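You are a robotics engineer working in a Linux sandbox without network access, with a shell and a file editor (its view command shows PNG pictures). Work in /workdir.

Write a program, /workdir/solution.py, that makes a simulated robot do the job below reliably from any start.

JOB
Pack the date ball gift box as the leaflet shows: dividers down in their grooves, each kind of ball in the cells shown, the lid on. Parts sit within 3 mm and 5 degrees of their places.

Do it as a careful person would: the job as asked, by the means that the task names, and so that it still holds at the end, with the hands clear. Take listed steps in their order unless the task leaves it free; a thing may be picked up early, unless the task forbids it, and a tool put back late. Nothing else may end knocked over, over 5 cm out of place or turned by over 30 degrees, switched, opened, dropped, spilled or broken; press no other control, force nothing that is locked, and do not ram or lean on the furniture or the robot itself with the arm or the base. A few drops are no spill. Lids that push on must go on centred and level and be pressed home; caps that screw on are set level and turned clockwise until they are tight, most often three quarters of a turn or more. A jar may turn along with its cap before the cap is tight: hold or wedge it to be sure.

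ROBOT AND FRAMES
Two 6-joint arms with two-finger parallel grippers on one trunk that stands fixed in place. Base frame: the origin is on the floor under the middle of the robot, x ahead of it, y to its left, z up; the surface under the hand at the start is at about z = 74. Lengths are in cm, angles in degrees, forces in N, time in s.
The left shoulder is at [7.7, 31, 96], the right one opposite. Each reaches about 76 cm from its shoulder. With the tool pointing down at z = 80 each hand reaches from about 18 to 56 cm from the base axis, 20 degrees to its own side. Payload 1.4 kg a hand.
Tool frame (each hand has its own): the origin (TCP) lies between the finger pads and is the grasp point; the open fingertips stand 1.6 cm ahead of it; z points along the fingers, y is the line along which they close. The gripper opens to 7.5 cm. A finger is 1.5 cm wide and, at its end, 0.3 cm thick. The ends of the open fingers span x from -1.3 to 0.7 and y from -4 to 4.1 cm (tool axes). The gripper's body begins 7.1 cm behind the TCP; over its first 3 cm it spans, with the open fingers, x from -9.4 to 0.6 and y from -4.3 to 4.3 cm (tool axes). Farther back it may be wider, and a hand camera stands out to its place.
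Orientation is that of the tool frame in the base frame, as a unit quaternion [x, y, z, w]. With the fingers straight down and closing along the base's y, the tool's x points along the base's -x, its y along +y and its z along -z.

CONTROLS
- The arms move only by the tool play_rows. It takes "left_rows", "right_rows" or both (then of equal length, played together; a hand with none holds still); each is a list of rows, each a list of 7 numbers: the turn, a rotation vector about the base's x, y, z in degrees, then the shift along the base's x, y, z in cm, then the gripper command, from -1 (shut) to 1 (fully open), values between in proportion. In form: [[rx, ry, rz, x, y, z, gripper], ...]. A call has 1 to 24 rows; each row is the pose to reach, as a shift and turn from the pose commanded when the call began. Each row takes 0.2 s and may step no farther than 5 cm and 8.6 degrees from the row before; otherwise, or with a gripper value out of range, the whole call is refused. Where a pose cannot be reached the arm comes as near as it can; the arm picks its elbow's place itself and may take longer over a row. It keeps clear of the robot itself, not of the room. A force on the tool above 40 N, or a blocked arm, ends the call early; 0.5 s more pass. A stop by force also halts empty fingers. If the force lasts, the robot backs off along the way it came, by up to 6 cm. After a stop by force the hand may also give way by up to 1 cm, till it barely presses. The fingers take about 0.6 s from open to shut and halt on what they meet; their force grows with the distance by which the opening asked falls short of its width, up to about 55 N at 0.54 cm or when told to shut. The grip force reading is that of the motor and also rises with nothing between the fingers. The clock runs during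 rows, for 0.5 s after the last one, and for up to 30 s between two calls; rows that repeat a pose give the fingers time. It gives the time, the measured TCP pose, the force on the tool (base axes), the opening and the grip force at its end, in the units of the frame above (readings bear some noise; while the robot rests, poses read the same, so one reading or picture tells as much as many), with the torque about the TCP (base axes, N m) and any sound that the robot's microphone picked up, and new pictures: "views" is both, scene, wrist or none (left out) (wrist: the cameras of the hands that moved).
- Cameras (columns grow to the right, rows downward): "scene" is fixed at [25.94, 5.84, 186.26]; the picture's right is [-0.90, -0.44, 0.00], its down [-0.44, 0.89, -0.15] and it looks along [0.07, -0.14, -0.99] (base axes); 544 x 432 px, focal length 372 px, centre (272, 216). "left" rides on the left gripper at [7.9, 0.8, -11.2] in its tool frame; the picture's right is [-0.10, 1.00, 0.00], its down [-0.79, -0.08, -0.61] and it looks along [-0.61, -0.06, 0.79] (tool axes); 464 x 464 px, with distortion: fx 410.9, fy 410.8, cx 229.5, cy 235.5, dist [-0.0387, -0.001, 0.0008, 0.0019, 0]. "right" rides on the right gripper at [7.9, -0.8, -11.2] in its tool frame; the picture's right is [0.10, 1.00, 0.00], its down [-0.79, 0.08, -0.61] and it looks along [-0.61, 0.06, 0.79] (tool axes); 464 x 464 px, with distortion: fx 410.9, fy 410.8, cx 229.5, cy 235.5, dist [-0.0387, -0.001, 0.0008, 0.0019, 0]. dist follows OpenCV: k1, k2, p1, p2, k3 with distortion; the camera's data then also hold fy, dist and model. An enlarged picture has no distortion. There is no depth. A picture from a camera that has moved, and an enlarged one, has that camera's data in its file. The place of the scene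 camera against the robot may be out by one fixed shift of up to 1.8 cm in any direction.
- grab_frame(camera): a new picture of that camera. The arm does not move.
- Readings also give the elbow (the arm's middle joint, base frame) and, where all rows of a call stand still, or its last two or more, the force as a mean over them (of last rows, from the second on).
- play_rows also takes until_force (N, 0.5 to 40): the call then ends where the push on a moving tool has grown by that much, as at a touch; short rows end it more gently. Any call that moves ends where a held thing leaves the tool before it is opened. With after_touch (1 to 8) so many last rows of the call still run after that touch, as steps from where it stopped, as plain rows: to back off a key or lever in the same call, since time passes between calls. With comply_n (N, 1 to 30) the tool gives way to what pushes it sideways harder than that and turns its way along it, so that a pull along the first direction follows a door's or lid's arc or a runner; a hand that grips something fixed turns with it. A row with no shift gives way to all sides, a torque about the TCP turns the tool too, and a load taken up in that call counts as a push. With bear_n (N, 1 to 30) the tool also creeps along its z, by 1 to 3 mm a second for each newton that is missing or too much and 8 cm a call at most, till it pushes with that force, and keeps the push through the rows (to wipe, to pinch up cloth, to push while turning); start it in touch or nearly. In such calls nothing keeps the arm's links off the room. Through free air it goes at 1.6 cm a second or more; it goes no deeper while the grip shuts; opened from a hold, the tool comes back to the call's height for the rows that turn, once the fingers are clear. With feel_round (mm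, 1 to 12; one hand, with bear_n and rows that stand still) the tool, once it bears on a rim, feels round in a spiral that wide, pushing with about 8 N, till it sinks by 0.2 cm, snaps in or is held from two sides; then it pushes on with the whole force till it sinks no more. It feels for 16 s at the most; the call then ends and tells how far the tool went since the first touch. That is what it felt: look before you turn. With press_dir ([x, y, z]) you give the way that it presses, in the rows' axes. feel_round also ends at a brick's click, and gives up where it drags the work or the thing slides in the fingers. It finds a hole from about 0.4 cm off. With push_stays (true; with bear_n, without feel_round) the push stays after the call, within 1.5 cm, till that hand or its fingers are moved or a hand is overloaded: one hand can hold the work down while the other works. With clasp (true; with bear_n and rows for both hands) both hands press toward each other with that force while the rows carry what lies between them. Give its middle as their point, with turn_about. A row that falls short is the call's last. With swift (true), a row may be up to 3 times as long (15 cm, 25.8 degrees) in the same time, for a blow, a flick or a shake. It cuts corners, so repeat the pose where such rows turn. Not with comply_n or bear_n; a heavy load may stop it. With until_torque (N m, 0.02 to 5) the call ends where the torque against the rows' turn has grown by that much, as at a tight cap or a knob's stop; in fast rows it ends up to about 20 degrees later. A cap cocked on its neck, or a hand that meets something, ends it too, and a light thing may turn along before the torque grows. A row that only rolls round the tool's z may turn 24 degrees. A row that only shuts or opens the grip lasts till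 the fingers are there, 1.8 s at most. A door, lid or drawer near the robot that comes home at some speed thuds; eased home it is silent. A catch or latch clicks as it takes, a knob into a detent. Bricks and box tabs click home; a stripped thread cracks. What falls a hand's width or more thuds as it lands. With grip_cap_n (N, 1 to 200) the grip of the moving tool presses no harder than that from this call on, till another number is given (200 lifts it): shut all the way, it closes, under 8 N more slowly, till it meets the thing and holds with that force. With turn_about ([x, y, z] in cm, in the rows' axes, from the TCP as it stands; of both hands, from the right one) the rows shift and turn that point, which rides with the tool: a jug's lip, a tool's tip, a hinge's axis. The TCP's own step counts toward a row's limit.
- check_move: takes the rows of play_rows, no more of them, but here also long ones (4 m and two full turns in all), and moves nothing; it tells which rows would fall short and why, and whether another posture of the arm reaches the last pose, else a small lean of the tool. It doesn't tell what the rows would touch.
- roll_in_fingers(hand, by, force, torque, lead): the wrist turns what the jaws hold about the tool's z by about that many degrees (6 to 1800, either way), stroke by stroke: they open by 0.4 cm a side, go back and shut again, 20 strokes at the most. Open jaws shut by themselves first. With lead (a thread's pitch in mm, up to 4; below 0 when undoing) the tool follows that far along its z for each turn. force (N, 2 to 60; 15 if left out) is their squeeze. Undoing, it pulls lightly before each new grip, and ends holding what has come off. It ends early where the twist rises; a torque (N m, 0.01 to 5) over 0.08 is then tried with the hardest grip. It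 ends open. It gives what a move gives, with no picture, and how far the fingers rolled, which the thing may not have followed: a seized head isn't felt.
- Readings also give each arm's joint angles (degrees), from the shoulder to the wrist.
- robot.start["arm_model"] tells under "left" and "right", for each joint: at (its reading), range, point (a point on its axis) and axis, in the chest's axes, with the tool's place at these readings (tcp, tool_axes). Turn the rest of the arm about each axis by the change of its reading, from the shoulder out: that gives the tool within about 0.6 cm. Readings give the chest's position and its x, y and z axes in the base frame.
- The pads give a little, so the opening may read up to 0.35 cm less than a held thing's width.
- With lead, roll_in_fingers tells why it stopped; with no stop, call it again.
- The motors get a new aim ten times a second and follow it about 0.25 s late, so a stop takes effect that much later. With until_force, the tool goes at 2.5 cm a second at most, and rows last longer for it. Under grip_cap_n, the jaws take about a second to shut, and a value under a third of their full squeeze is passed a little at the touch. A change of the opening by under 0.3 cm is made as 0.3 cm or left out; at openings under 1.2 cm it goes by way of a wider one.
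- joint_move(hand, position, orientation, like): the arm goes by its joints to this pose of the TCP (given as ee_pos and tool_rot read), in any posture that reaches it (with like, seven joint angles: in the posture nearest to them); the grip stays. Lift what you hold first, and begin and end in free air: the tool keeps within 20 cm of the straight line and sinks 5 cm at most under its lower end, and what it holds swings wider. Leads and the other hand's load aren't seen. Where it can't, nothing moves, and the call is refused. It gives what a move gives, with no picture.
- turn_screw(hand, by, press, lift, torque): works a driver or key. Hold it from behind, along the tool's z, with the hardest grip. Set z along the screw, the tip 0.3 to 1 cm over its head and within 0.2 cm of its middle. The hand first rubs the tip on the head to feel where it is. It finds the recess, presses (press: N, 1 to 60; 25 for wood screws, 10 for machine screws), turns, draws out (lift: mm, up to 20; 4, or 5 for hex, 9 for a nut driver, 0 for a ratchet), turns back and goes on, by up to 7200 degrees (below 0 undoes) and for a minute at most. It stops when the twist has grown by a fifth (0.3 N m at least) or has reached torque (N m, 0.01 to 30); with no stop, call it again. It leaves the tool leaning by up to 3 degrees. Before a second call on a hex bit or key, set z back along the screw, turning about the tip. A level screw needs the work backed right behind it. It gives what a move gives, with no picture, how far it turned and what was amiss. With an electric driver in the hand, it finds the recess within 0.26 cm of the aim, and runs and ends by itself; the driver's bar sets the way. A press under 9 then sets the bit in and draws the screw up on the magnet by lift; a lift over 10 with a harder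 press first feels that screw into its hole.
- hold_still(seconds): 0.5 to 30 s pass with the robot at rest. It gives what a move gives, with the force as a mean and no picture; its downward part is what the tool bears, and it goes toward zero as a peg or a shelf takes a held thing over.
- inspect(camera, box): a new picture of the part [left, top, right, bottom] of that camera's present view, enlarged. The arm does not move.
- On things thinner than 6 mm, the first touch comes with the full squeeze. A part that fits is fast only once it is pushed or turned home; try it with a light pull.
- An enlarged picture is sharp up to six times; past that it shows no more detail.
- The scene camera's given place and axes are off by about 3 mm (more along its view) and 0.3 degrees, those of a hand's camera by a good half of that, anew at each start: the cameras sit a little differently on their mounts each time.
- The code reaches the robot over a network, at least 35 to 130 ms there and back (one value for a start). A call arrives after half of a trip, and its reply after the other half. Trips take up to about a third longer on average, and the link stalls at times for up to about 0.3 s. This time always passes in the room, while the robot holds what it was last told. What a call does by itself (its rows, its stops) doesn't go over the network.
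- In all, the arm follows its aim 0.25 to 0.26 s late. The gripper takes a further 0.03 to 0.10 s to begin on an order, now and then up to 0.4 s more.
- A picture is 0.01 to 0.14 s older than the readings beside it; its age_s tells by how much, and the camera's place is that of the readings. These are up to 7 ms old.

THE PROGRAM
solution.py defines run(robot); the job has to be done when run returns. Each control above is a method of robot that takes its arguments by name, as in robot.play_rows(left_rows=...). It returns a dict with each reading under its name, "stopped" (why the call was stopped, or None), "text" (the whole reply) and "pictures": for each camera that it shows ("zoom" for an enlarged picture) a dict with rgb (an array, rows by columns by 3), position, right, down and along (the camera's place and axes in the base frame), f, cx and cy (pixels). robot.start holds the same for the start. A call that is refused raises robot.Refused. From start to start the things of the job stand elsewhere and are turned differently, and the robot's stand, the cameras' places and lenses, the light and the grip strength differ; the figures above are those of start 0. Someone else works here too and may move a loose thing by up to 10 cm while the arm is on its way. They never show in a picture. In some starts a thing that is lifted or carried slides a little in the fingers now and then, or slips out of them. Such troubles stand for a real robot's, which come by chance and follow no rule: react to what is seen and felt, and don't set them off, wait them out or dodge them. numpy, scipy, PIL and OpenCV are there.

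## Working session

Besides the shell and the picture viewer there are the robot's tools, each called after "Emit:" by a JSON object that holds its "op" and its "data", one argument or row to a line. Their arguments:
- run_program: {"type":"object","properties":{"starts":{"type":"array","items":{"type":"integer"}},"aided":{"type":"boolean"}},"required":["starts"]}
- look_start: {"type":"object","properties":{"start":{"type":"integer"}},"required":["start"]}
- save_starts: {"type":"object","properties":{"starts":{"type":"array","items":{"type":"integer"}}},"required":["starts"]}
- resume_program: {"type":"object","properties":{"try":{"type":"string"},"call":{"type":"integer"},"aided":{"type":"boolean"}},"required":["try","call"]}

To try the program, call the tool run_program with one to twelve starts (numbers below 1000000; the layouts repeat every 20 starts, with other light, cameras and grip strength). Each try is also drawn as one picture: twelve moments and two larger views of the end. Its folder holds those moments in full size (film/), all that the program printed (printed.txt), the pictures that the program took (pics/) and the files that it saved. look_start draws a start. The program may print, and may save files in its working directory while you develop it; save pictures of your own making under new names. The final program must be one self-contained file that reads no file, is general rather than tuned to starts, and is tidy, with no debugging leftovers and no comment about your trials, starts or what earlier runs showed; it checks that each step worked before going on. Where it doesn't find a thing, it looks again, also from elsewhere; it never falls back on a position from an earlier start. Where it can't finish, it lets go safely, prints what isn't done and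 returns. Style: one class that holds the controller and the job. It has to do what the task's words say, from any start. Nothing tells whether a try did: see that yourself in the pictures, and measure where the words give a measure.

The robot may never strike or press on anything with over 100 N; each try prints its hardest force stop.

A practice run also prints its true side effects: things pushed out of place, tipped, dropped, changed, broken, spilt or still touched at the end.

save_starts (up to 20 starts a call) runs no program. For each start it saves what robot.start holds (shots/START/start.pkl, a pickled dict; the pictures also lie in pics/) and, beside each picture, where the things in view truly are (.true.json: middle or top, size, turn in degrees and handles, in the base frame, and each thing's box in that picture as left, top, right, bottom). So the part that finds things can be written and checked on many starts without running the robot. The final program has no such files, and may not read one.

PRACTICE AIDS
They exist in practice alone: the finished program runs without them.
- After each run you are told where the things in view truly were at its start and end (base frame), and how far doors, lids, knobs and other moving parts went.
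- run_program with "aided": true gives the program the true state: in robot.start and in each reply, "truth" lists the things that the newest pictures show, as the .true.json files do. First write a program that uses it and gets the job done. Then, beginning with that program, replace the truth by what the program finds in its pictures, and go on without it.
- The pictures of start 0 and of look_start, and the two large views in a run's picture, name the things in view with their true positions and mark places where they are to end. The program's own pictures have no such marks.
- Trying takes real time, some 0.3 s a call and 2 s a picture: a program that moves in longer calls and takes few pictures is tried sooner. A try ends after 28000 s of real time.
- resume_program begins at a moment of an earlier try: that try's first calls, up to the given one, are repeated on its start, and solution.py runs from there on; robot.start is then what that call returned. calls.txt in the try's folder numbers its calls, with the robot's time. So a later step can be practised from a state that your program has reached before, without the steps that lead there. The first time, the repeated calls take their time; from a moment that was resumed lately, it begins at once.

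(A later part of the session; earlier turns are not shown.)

View /workdir/v/t0.png

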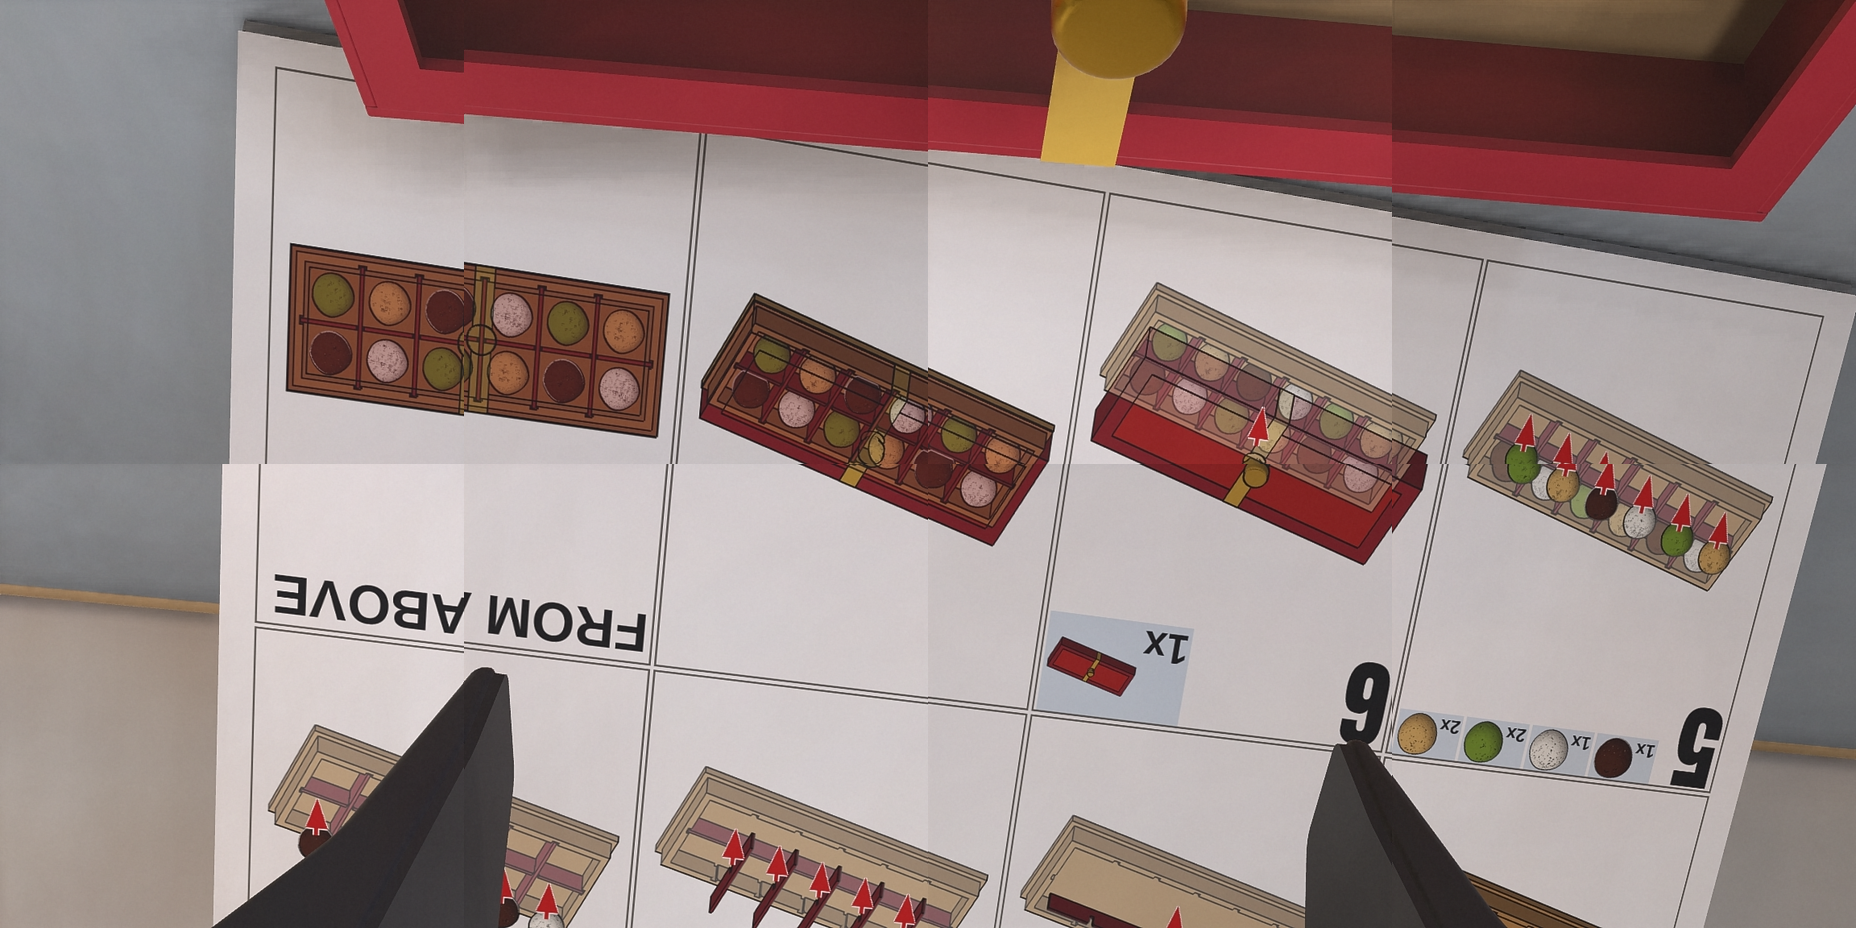

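View /workdir/v/t1.png

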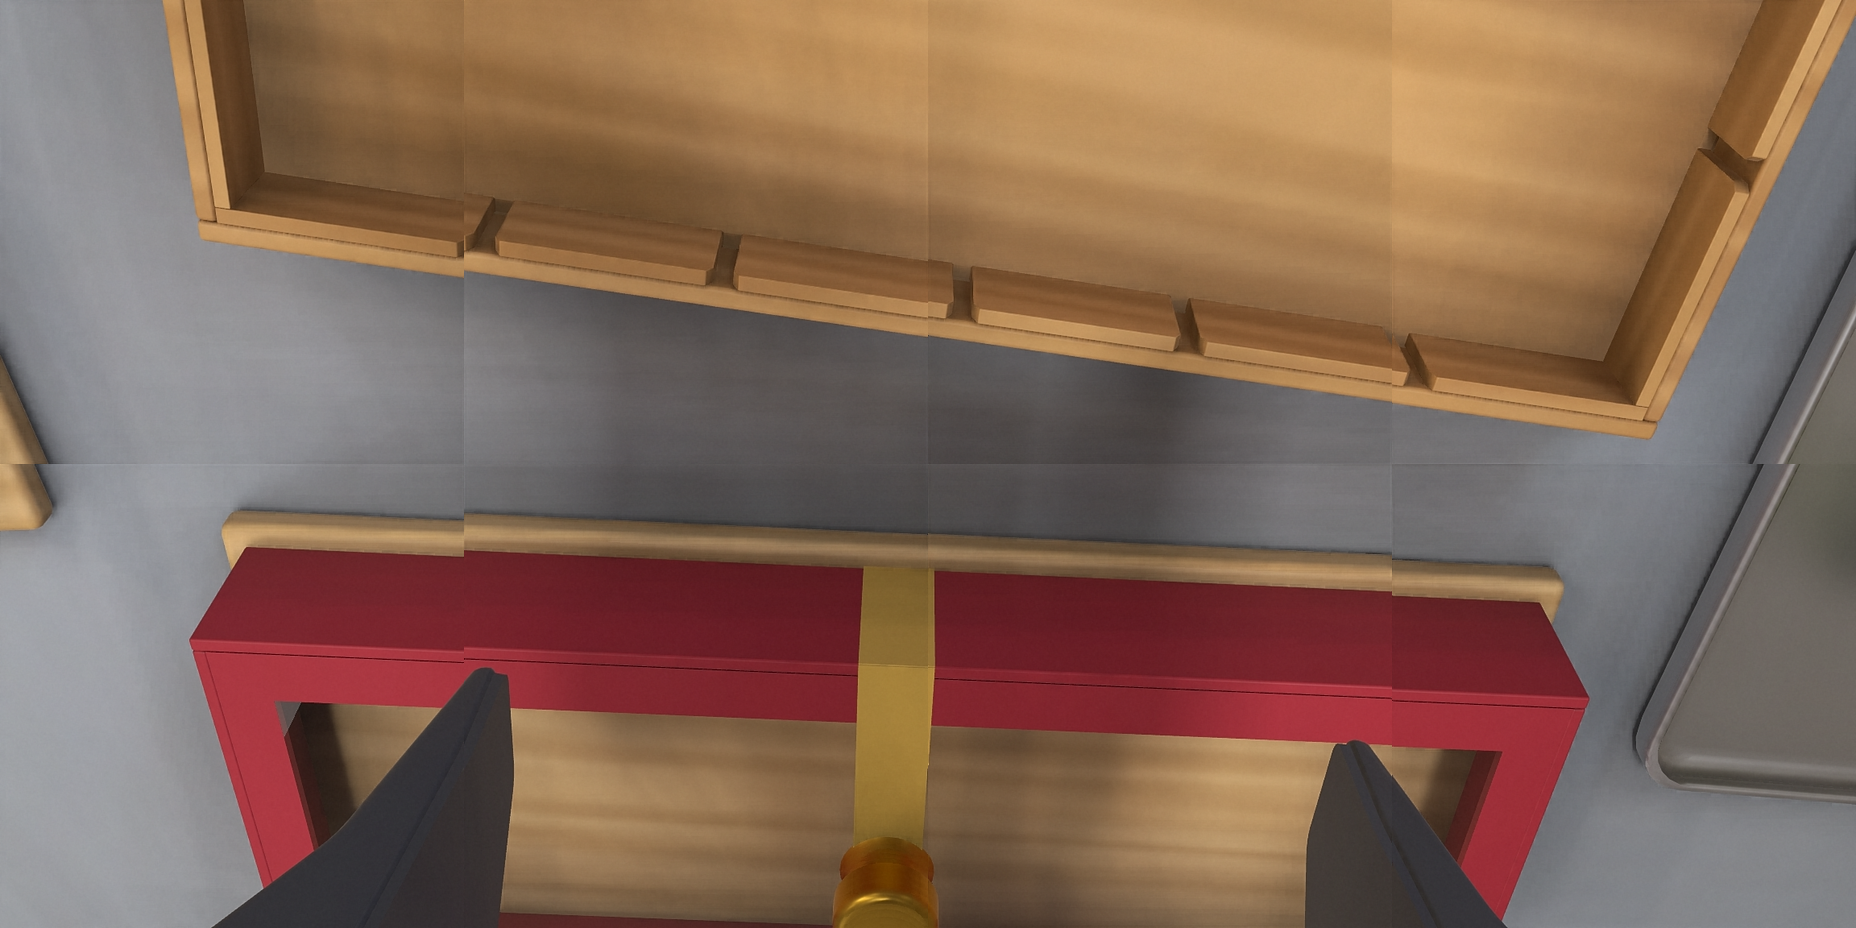

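View /workdir/v/t4.png

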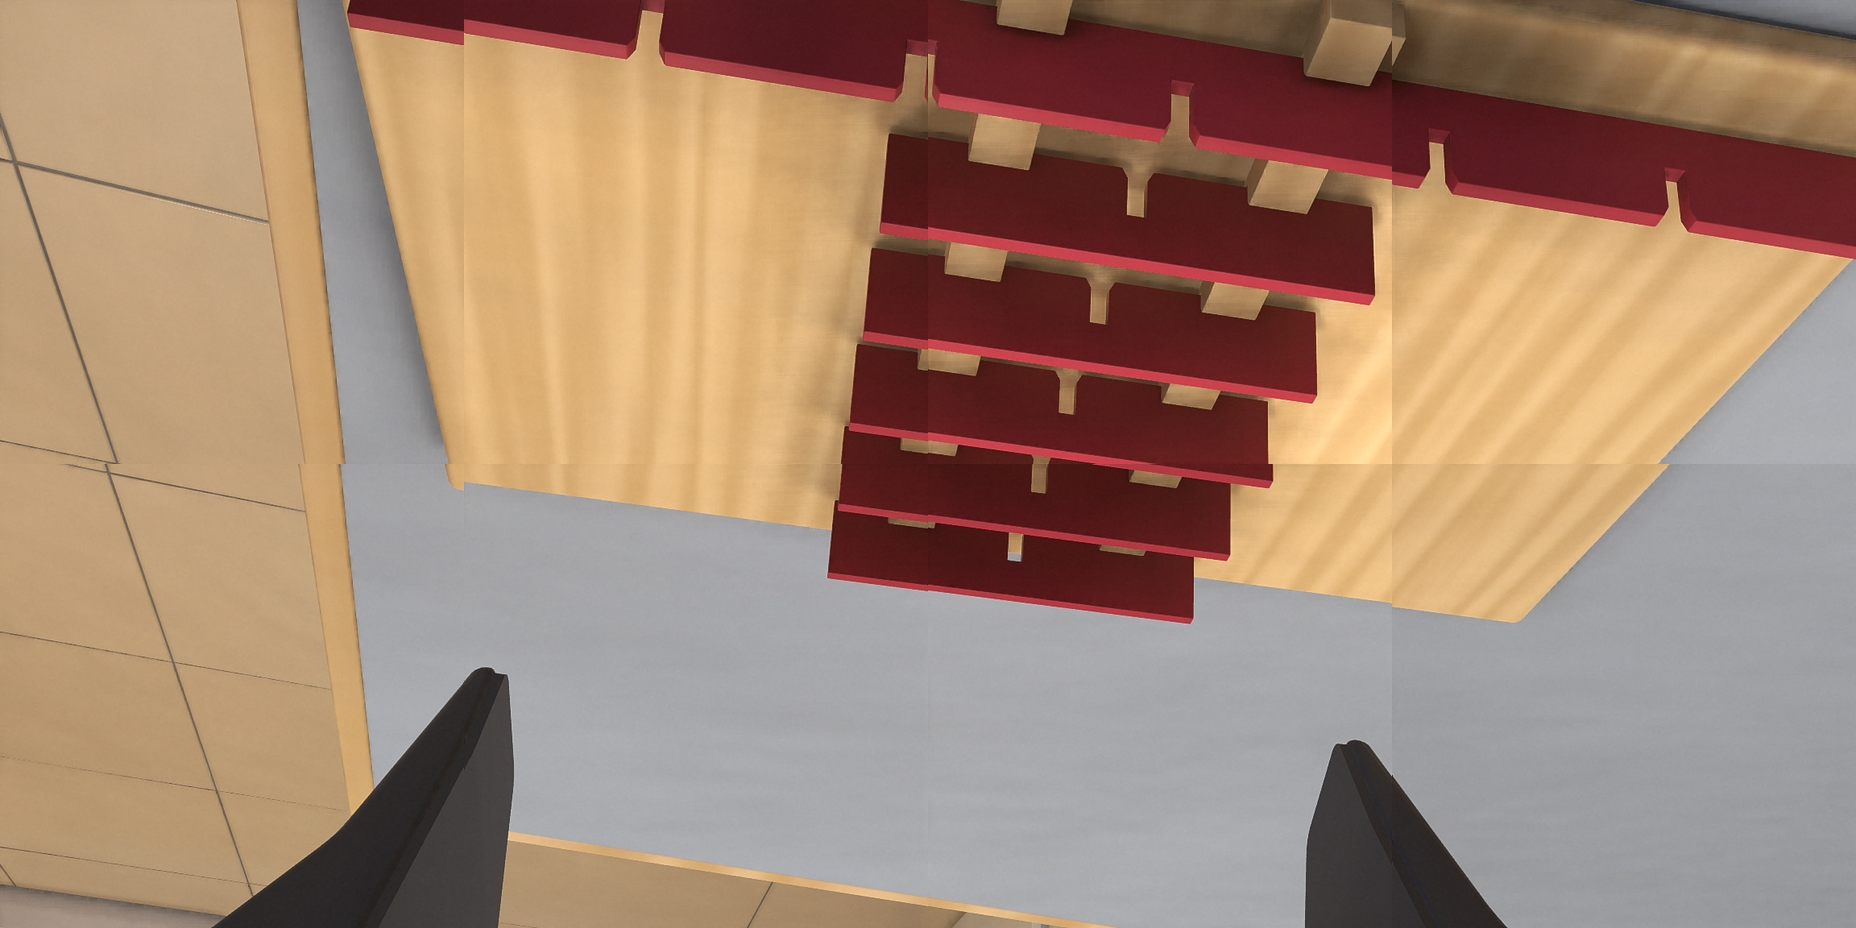

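View /workdir/v/t2.png

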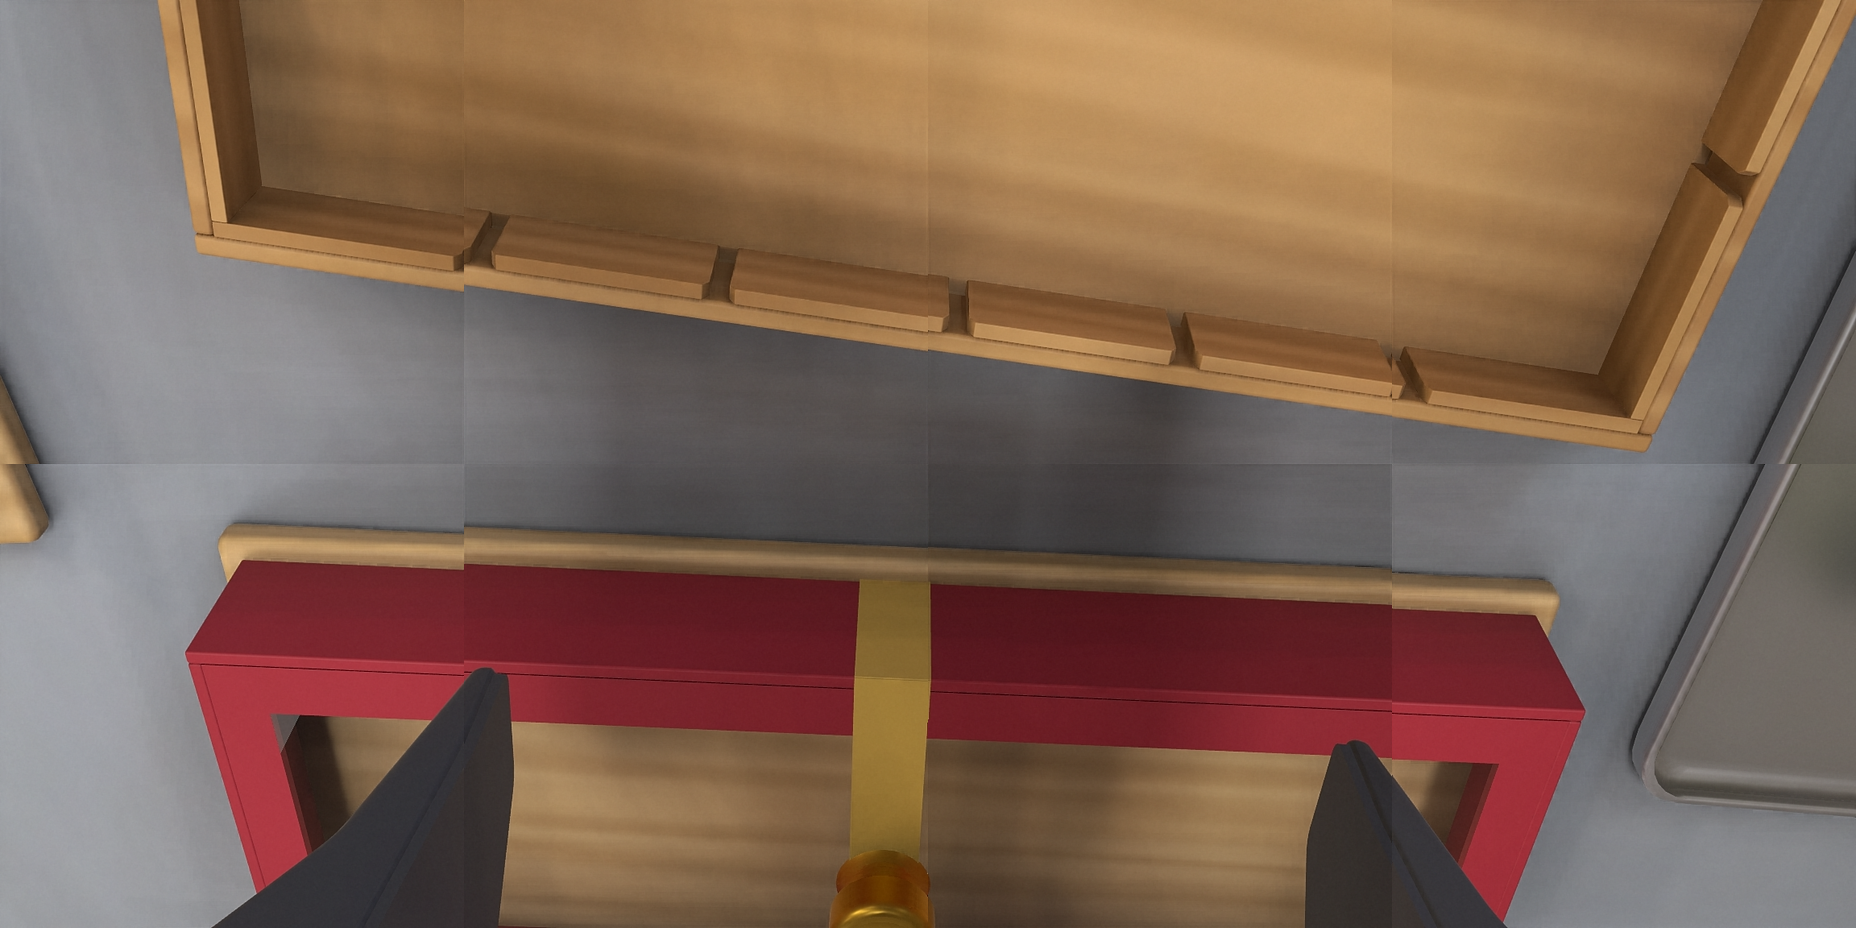

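View /workdir/v/t5.png

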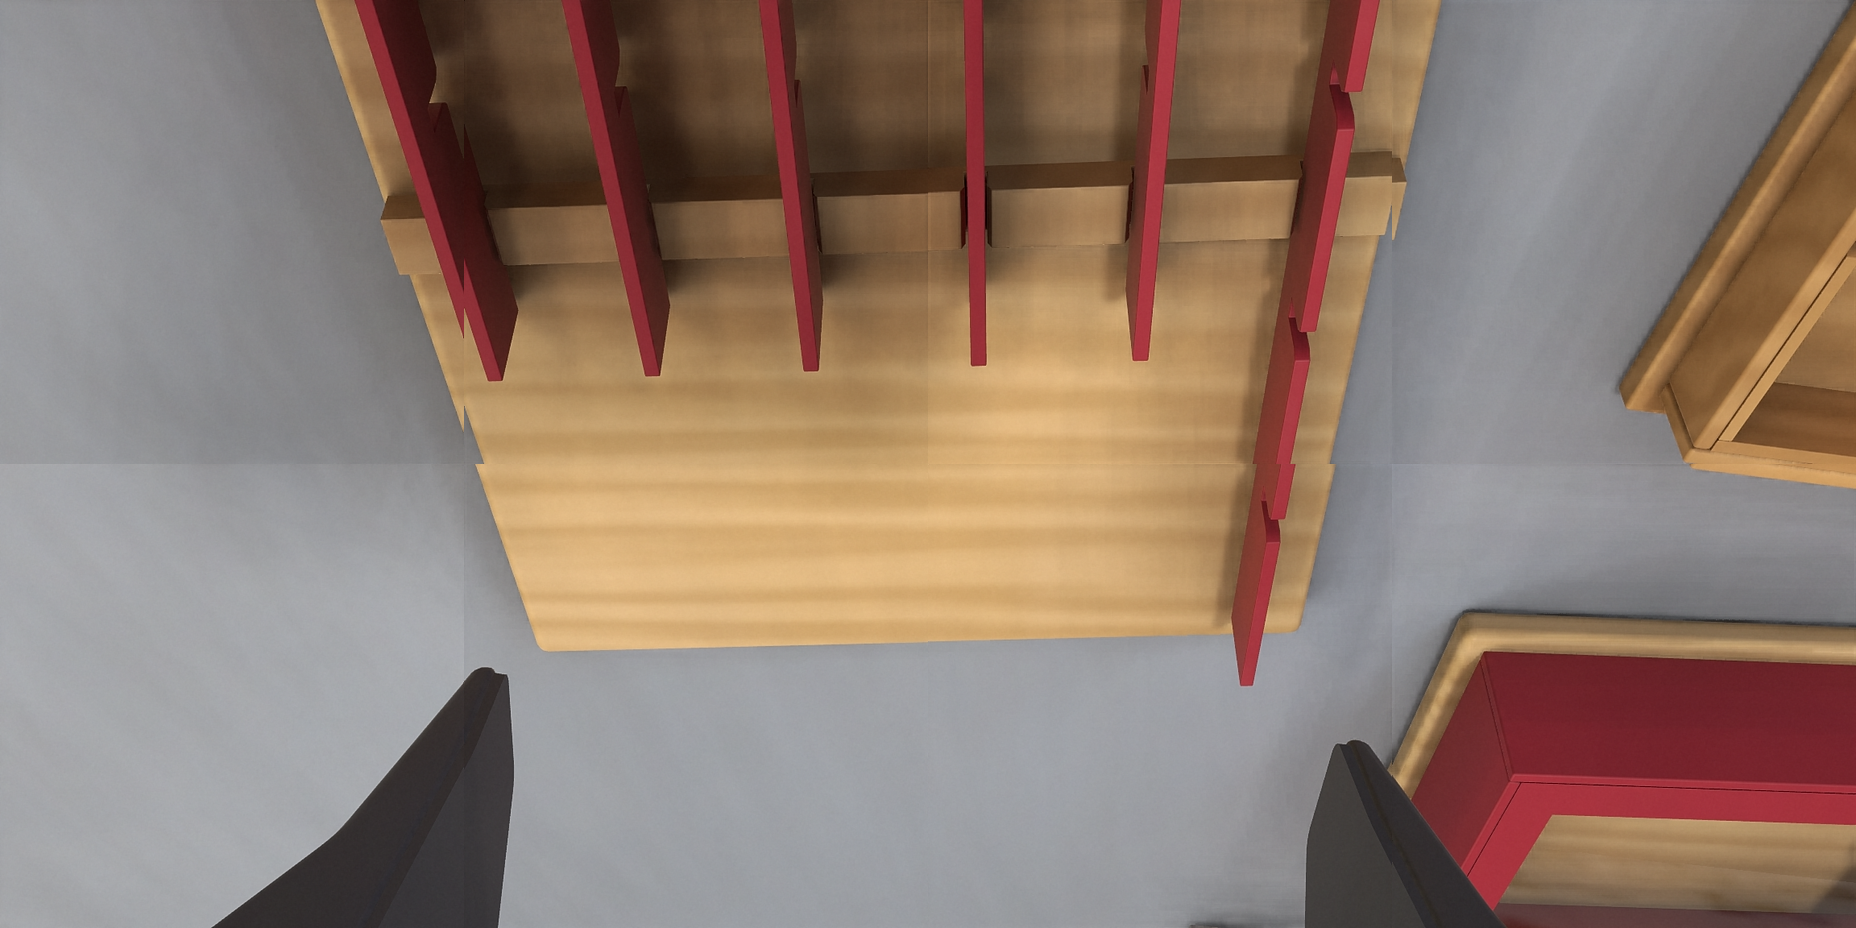

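```bash
cd /workdir; cat > kin.py <<'EOF'
import numpy as np
from scipy.spatial.transform import Rotation as Rot
IDX=[0,1,3,4,5,6]
class Kin:
    def __init__(s,start,h):
        m=start['arm_model'][h]
        s.at=np.array(m['at'])[IDX]; s.rng=np.array(m['range'])[IDX]
        s.pt=np.array(m['point'])[IDX]; s.ax=np.array(m['axis'])[IDX]; s.ax/=np.linalg.norm(s.ax,axis=1)[:,None]
        s.T0=np.eye(4); s.T0[:3,:3]=Rot.from_matrix(np.array(m['tool_axes']).T).as_matrix(); s.T0[:3,3]=m['tcp']
        s.C=np.eye(4); s.C[:3,:3]=np.array(start['chest axes']).T; s.C[:3,3]=start['chest position']
    def fk(s,q,jac=False):
        T=s.C.copy(); A=[];P=[]
        for i in range(6):
            A.append(T[:3,:3]@s.ax[i]); P.append(T[:3,:3]@s.pt[i]+T[:3,3])
            R=Rot.from_rotvec(s.ax[i]*np.radians(q[i]-s.at[i])).as_matrix()
            M=np.eye(4); M[:3,:3]=R; M[:3,3]=s.pt[i]-R@s.pt[i]
            T=T@M
        T=T@s.T0
        if not jac: return T
        A=np.array(A);P=np.array(P)
        return T,np.vstack([A.T,np.radians(1)*np.cross(A,T[:3,3]-P).T])
    def ik(s,T,q0,lim=True):
        q=np.array(q0,float)
        for it in range(60):
            F,J=s.fk(q,True)
            e=np.r_[Rot.from_matrix(T[:3,:3]@F[:3,:3].T).as_rotvec(degrees=True),T[:3,3]-F[:3,3]]
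            if np.abs(e).max()<1e-4: break
            dq=np.linalg.solve(J.T@J+1e-4*np.eye(6),J.T@e)
            q+=dq*min(1,15/np.abs(dq).max())
            if lim: q=np.clip(q,s.rng[:,0],s.rng[:,1])
        return q,np.abs(e).max()
def pose(r,h):
    T=np.eye(4); T[:3,:3]=Rot.from_quat(r[h+'_tool_rot']).as_matrix(); T[:3,3]=r[h+'_ee_pos']; return T
EOF
python3 -c "
import pickle,numpy as np
from kin import *
np.set_printoptions(precision=2,suppress=True,linewidth=150)
L=pickle.load(open('runs/004_start3/log.pkl','rb'))
st=pickle.load(open('shots/3/start.pkl','rb'))
K=Kin(st,'right')
seen=set()
for r in L:
    if 'right_ee_pos' in r:
        q=np.array(r['right_joint angles'])[IDX]; T=pose(r,'right'); F=K.fk(q)
        print(q,T[:3,3],(F-T)[:3,3],Rot.from_matrix(F[:3,:3]@T[:3,:3].T).as_rotvec(degrees=True),r['stopped'])
        p=r['pictures'].get('right')
        if p:
            C=np.eye(4);C[:3,:3]=np.c_[p['right'],p['down'],p['along']];C[:3,3]=p['position']
            X=np.linalg.inv(T)@C; print('    cam in tool',X[:3,3],Rot.from_matrix(X[:3,:3]).as_rotvec(degrees=True))
    for t in r.get('truth',[]):
        if t['name'] not in seen: seen.add(t['name']); print(t)
print([r['text'] for r in L if 'right_ee_pos' in r][4])
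for s in (0,3,7,12):
    st=pickle.load(open(f'shots/{s}/start.pkl','rb'))
    for h in ('left','right'):
        K=Kin(st,h); T,J=K.fk([0,0,90,90,90,0],True); print(s,h,T[:3,3],Rot.from_matrix(T[:3,:3]).as_rotvec(degrees=True))
        p=st['pictures'][h];T=pose(st,h)
        C=np.eye(4);C[:3,:3]=np.c_[p['right'],p['down'],p['along']];C[:3,3]=p['position']
        X=np.linalg.inv(T)@C; print('    cam in tool',X[:3,3],Rot.from_matrix(X[:3,:3]).as_rotvec(degrees=True),p['f'],p['cx'],p['cy'],p['dist'])
"
```

```text
[-43.   10.2  89.3  81.   90.  -43. ] [ 24.74 -51.58  99.84] [-0.02  0.03  0.01] [-0.01  0.03  0.01] None
{'name': 'wooden gift box', 'centre': [43.1, -8.7, 75.5], 'size': [30.0, 11.6, 3.0], 'yaw': -93.0, 'tilt': 0, 'foot_top_z': [74.0, 77.0]}
{'name': 'long divider', 'centre': [40.8, -32.7, 76.3], 'size': [28.0, 0.3, 2.2], 'yaw': 8.0, 'tilt': 0, 'foot_top_z': [75.2, 77.4]}
{'name': 'short divider', 'centre': [41.2, -35.8, 76.3], 'size': [9.6, 0.3, 2.2], 'yaw': 8.0, 'tilt': 0, 'foot_top_z': [75.2, 77.4]}
{'name': 'coconut ball', 'centre': [48.2, 26.3, 76.0], 'size': [3.4, 3.3, 3.2], 'yaw': 96.0, 'tilt': 0, 'foot_top_z': [74.4, 77.6]}
{'name': 'plain date ball', 'centre': [55.3, 27.5, 76.0], 'size': [3.4, 3.3, 3.2], 'yaw': 76.0, 'tilt': 0, 'foot_top_z': [74.4, 77.6]}
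{'name': 'sesame ball', 'centre': [35.6, 26.6, 76.0], 'size': [3.4, 3.3, 3.2], 'yaw': -72.0, 'tilt': 0, 'foot_top_z': [74.4, 77.6]}
{'name': 'pistachio ball', 'centre': [52.2, 14.7, 76.0], 'size': [3.4, 3.3, 3.2], 'yaw': 150.0, 'tilt': 0, 'foot_top_z': [74.4, 77.6]}
[-43.   10.2  89.3  81.   90.  -43. ] [ 24.75 -51.6   99.86] [-0.03  0.05 -0.01] [-0.01  0.03  0.01] None
[ 25.6  22.2  78.7  42.6 105.8  20.1] [ 50.64 -12.06 100.08] [-0.01  0.05  0.02] [-0.03 -0.07  0.13] None
    cam in tool [  7.9   -0.8  -11.29] [-30.72 -27.71  81.06]
[26.7 44.9 42.  87.  92.9 26.4] [44.3  -9.49 97.62] [-0.01  0.01  0.  ] [ 0.01 -0.1   0.04] None
    cam in tool [  7.93  -0.8  -11.29] [-30.74 -27.78  81.08]
[26.7 45.4 41.4 87.6 92.7 26.5] [44.19 -9.47 97.52] [ 0.02  0.02 -0.  ] [-0.02 -0.03 -0.04] None
    cam in tool [  7.91  -0.75 -11.29] [-30.69 -27.72  81.09]
[25.  58.5 18.  85.3 97.3 23.9] [52.04 -8.95 97.17] [0.01 0.06 0.  ] [-0.   -0.09  0.05] None
    cam in tool [  7.92  -0.78 -11.27] [-30.67 -27.73  81.16]
[ 20.8   8.2 103.9  74.1 123.7 102. ] [ 35.18 -24.95  94.86] [0.02 0.   0.02] [-0.03 -0.04  0.  ] None
    cam in tool [  7.89  -0.79 -11.27] [-30.57 -27.6   81.12]
[-18.7   5.3 105.4  49.9  83.7 -17.4] [ 37.91 -40.22  95.16] [-0.   -0.02 -0.03] [-0.08  0.04  0.  ] None
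    cam in tool [  7.91  -0.78 -11.28] [-30.61 -27.7   81.08]
t: 17.2
left_ee_pos: [25.14, 52.15, 100.02]
left_tool_rot: [-0.003, 1.0, 0.009, 0.003]
left_ft_force: [-2.7, -2.0, -0.8]
left_moment: [0.08, 0.01, 0.03]
left_grip_width: 7.5
left_finger_force: 0.0
left_joint angles: [-43.0, 10.5, 0.0, 88.4, 80.1, 90.6, -42.7]
left_elbow: [11.0, 34.59, 122.0]
right_ee_pos: [44.19, -9.47, 97.52]
right_tool_rot: [-0.001, 0.999, 0.001, 0.054]
right_ft_force: [-6.4, -4.9, -2.7]
right_moment: [0.0, -0.11, 0.01]
right_grip_width: 7.5
right_finger_force: 0.1
right_joint angles: [26.7, 45.4, 0.0, 41.4, 87.6, 92.7, 26.5]
right_elbow: [24.59, -20.59, 114.51]
right hand out of reach, approached as far as the arm can: row 1 (row 1: joint 4 at its end (1 is at the shoulder); short by 0.2 cm and 5.0 degrees)
right joints allow a turn about the tool's z of: [90.0, -10.0]
chest position: [0.0, 0.01, 96.0]
chest axes: [[1.0, 0.0, 0.0], [0.0, 1.0, 0.0], [0.0, 0.0, 1.0]]
0 left [ 28.09  30.   104.36] [   0.   -180.     -0.01]
    cam in tool [  7.93   0.77 -11.24] [-28.52 -31.29  91.91] 410.9 229.5 235.5 [-0.04 -0.    0.    0.    0.  ]
0 right [ 28.09 -30.   104.36] [ -0.01 180.    -0.01]
    cam in tool [  7.93  -0.76 -11.29] [-30.65 -27.72  81.17] 410.9 229.5 235.5 [-0.04 -0.    0.    0.    0.  ]
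3 left [ 28.1   30.01 104.37] [ -0. 180.   0.]
    cam in tool [  7.92   0.77 -11.23] [-28.5  -31.3   91.79] 410.9 229.5 235.5 [-0.04 -0.    0.    0.    0.  ]
3 right [ 28.1  -29.99 104.37] [ -0.01 180.    -0.01]
    cam in tool [  7.9   -0.75 -11.32] [-30.64 -27.66  81.14] 410.9 229.5 235.5 [-0.04 -0.    0.    0.    0.  ]
7 left [ 28.08  30.   104.37] [ -0.03 180.    -0.  ]
    cam in tool [  7.83   0.77 -11.24] [-28.47 -31.49  91.7 ] 410.9 229.5 235.5 [-0.04 -0.    0.    0.    0.  ]
7 right [ 28.1  -30.   104.36] [   0.03 -179.99   -0.  ]
    cam in tool [  7.86  -0.78 -11.27] [-30.61 -27.69  81.02] 410.9 229.5 235.5 [-0.04 -0.    0.    0.    0.  ]
12 left [ 28.1   30.01 104.36] [ -0.01 180.     0.  ]
    cam in tool [  7.89   0.79 -11.24] [-28.35 -31.44  91.81] 410.9 229.5 235.5 [-0.04 -0.    0.    0.    0.  ]
12 right [ 28.11 -29.99 104.36] [ -0.01 180.    -0.  ]
    cam in tool [  7.85  -0.75 -11.27] [-30.47 -27.75  81.11] 410.9 229.5 235.5 [-0.04 -0.    0.    0.    0.  ]
```

```bash
cd /workdir; cat > dev.py <<'EOF'
import numpy as np, pickle
from scipy.spatial.transform import Rotation as Rot
from kin import *
DOWN=Rot.from_quat([0,1,0,0])
def E(ax,a): return Rot.from_euler(ax,a,degrees=True)
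def mk(p,R):
    T=np.eye(4);T[:3,:3]=R.as_matrix();T[:3,3]=p;return T
def campose(p):
    C=np.eye(4);C[:3,:3]=Rot.from_matrix(np.c_[p['right'],p['down'],p['along']]).as_matrix();C[:3,3]=p['position'];return C
class Dev:
    def __init__(s,robot):
        s.r=robot; st=s.st=robot.start
        s.cmd={h:pose(st,h) for h in('left','right')}
        s.K={h:Kin(st,h) for h in('left','right')}
        s.q={h:np.array(st[h+'_joint angles'])[IDX] for h in('left','right')}
        s.X={h:np.linalg.inv(pose(st,h))@campose(st['pictures'][h]) for h in('left','right')}
        s.g={'left':1,'right':1}
        s.log=[]
    def rows(s,h,Ts,g=None,views='none',tag='',**kw):
        if g is not None: s.g[h]=g
        T0=s.cmd[h]
        rows=[[*map(float,Rot.from_matrix(T[:3,:3]@T0[:3,:3].T).as_rotvec(degrees=True)),*map(float,T[:3,3]-T0[:3,3]),s.g[h]] for T in Ts]
        r=s.r.play_rows(**{h+'_rows':rows},views=views,**kw)
        s.cmd[h]=Ts[-1].copy(); r['cmd']=Ts[-1].copy(); r['hand']=h; r['tag']=tag
        s.q[h]=np.array(r[h+'_joint angles'])[IDX]
        if r['stopped'] or 'out of reach' in r['text']: print('!!',r['text'])
        s.log.append(r); return r
    def go(s,h,T,g=None,views='none',hold=2,tag='',v=3,**kw):
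        T0=s.cmd[h]
        rv=Rot.from_matrix(T[:3,:3]@T0[:3,:3].T).as_rotvec(degrees=True); d=T[:3,3]-T0[:3,3]
        n=int(max(np.linalg.norm(d)/v,np.linalg.norm(rv)/(2*v)))+1
        Ts=[mk(T0[:3,3]+d*k/n,Rot.from_rotvec(rv*k/n,degrees=True)*Rot.from_matrix(T0[:3,:3])) for k in range(1,n+1)]+[T]*hold
        while len(Ts)>24:
            s.rows(h,Ts[:20],g); Ts=Ts[20:]
        return s.rows(h,Ts,g,views,tag,**kw)
    def view(s,h,P,az,el,dist,px=(232,105)):
        """tool pose so that P is seen at px from azimuth az (looking direction), elevation el"""
        d=np.array([(px[0]-229.5)/411,(px[1]-235.5)/411,1]);d/=np.linalg.norm(d)
        dt=s.X[h][:3,:3]@d
        a0=np.degrees(np.arctan2(-dt[0],dt[2]))
        R=E('z',az)*E('y',-((90-el)-a0))*DOWN
        cam=np.array(P)-dist*R.apply(dt)
        T=mk(cam-R.apply(s.X[h][:3,3]),R)
        q,e=s.K[h].ik(T,s.q[h]); 
        return T,q,e
    def zoom(s,cam,box,tag=''):
        r=s.r.inspect(camera=cam,box=[int(b) for b in box]); r['tag']=tag; r['hand']=cam; s.log.append(r); return r
    def save(s): pickle.dump(dict(start=s.st,log=s.log),open('log.pkl','wb'))
EOF
cat > solution.py <<'EOF'
import sys; sys.path.insert(0,'/workdir')
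from dev import *
def run(robot):
    D=Dev(robot); st=robot.start
    D.go('right',mk([25,-52,100],DOWN)); D.go('left',mk([25,52,100],DOWN),views='scene')
    T={t['name']:t for t in st['truth']}
    b=np.array(T['wooden gift box']['centre']); d=np.array(T['long divider']['centre'])
    def shot(h,P,az,el,dist,tag,tiles=((0,0,232,232),(232,0,464,232),(116,0,348,232))):
        Tt,q,e=D.view(h,P,az,el,dist)
        print(tag,Tt[:3,3].round(1),q.round(0),round(e,2))
        if e>0.01 or Tt[2,3]<84: return
        up=D.cmd[h].copy(); 
        D.go(h,Tt,views='wrist',tag=tag)
        for t in tiles: D.zoom(h,t,tag)
    shot('right',b,0,60,33,'box1')
    shot('right',b,0,40,33,'box2')
    shot('right',b,55,40,30,'box3')
    shot('right',b+[15,0,1],0,55,33,'lid1')
    shot('right',b+[15,0,1],45,35,33,'lid2')
    shot('right',b+[15,0,3],0,30,24,'lid3')
    shot('right',d,-70,40,33,'rack1')
    shot('right',d+[0,-7,0],0,60,30,'rack2')
    D.go('right',mk([25,-52,100],DOWN))
    shot('left',b,-55,40,30,'box4')
    shot('left',b+[15,0,1],-45,35,33,'lid4')
    D.go('left',mk([25,52,100],DOWN))
    # friction
    T0=mk([36,-10,86],E('y',-15)*DOWN)
    D.go('right',mk([36,-10,95],E('y',-15)*DOWN))
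    D.go('right',T0,tag='f0')
    for ax in range(3):
        for k in list(range(1,9))+list(range(7,-9,-1))+list(range(-7,1)):
            Tt=T0.copy(); Tt[ax,3]+=0.1*k
            D.rows('right',[Tt],tag='f%d'%(ax+1))
    D.save()
EOF
```

```text
(no output)
```

Emit:
{"op": "run_program", "data": {
  "starts": [1],
  "aided": true
}}

```text
start 1: the program ran to its end; ended at 125 s after 142 calls; force stops 0; side effects: none; picture: runs/005_start1/film.png
truly, at the start (base frame, cm): wooden gift box middle [32.6, -3.3, 75.5], turned -93.0 degrees; long divider middle [33.5, -26.8, 76.3], turned 10.0 degrees; short divider middle [34.0, -29.9, 76.3], turned 10.0 degrees; short divider middle [34.6, -32.9, 76.3], turned 10.0 degrees; short divider middle [35.1, -36.0, 76.3], turned 10.0 degrees; short divider middle [35.6, -39.0, 76.3], turned 10.0 degrees; short divider middle [36.1, -42.1, 76.3], turned 10.0 degrees; coconut ball middle [38.2, 31.3, 76.0], turned 96.0 degrees; plain date ball middle [43.6, 31.7, 76.0], turned 48.0 degrees; sesame ball middle [23.0, 19.9, 76.0], turned 1.0 degrees; pistachio ball middle [32.1, 31.1, 76.0], turned -6.0 degrees; coconut ball middle [38.4, 25.6, 76.0], turned -127.0 degrees; plain date ball middle [43.9, 25.2, 76.0], turned 88.0 degrees; sesame ball middle [25.6, 25.4, 76.0], turned 110.0 degrees; pistachio ball middle [23.9, 30.8, 76.0], turned 11.0 degrees; coconut ball middle [40.8, 39.6, 75.6], turned -179.0 degrees
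truly, at the end (base frame, cm): wooden gift box middle [32.6, -3.3, 75.5], turned -93.0 degrees; long divider middle [33.5, -26.8, 76.3], turned 10.0 degrees; short divider middle [34.0, -29.9, 76.3], turned 10.0 degrees; short divider middle [34.6, -32.9, 76.3], turned 10.0 degrees; short divider middle [35.1, -36.0, 76.3], turned 10.0 degrees; short divider middle [35.6, -39.0, 76.3], turned 10.0 degrees; short divider middle [36.1, -42.1, 76.3], turned 10.0 degrees; coconut ball middle [38.2, 31.3, 76.0], turned 96.0 degrees; plain date ball middle [43.6, 31.7, 76.0], turned 48.0 degrees; sesame ball middle [23.0, 19.9, 76.0], turned 1.0 degrees; pistachio ball middle [32.1, 31.1, 76.0], turned -6.0 degrees; coconut ball middle [38.4, 25.6, 76.0], turned -127.0 degrees; plain date ball middle [43.9, 25.2, 76.0], turned 88.0 degrees; sesame ball middle [25.6, 25.4, 76.0], turned 110.0 degrees; pistachio ball middle [23.9, 30.8, 76.0], turned 11.0 degrees; coconut ball middle [40.8, 39.6, 75.6], turned -179.0 degrees
box1 [26.  -3.8 94.4] [51. 13. 97. 63. 98. 50.] 0.0
box2 [19.9 -3.8 91. ] [ 70.   1. 120.  48. 118.  68.] 0.0
box3 [ 27.  -12.1  89.1] [ 38. -12. 139.  25.  81. -15.] 0.0
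lid1 [39.3 -3.8 94.7] [38. 31. 72. 66. 99. 37.] 0.0
lid2 [ 38.1 -13.6  90.8] [ 24.   2. 123.  22.  78. -18.] 0.0
lid3 [40.2 -3.5 87. ] [ 45.  21. 110.  18. 117.  37.] 0.0
rack1 [ 28.7 -15.   91.8] [ 42.   8. 111.  74. 118. 115.] 0.0
rack2 [ 28.4 -34.2  92.6] [-10.  -8. 124.  55.  88. -10.] 0.0
box4 [26.7  5.3 89. ] [ 49.  -2. 130.  22.  87.  -5.] 0.0
lid4 [37.8  6.8 90.7] [ 35.   8. 117.  21.  84.  -9.] 0.0
```

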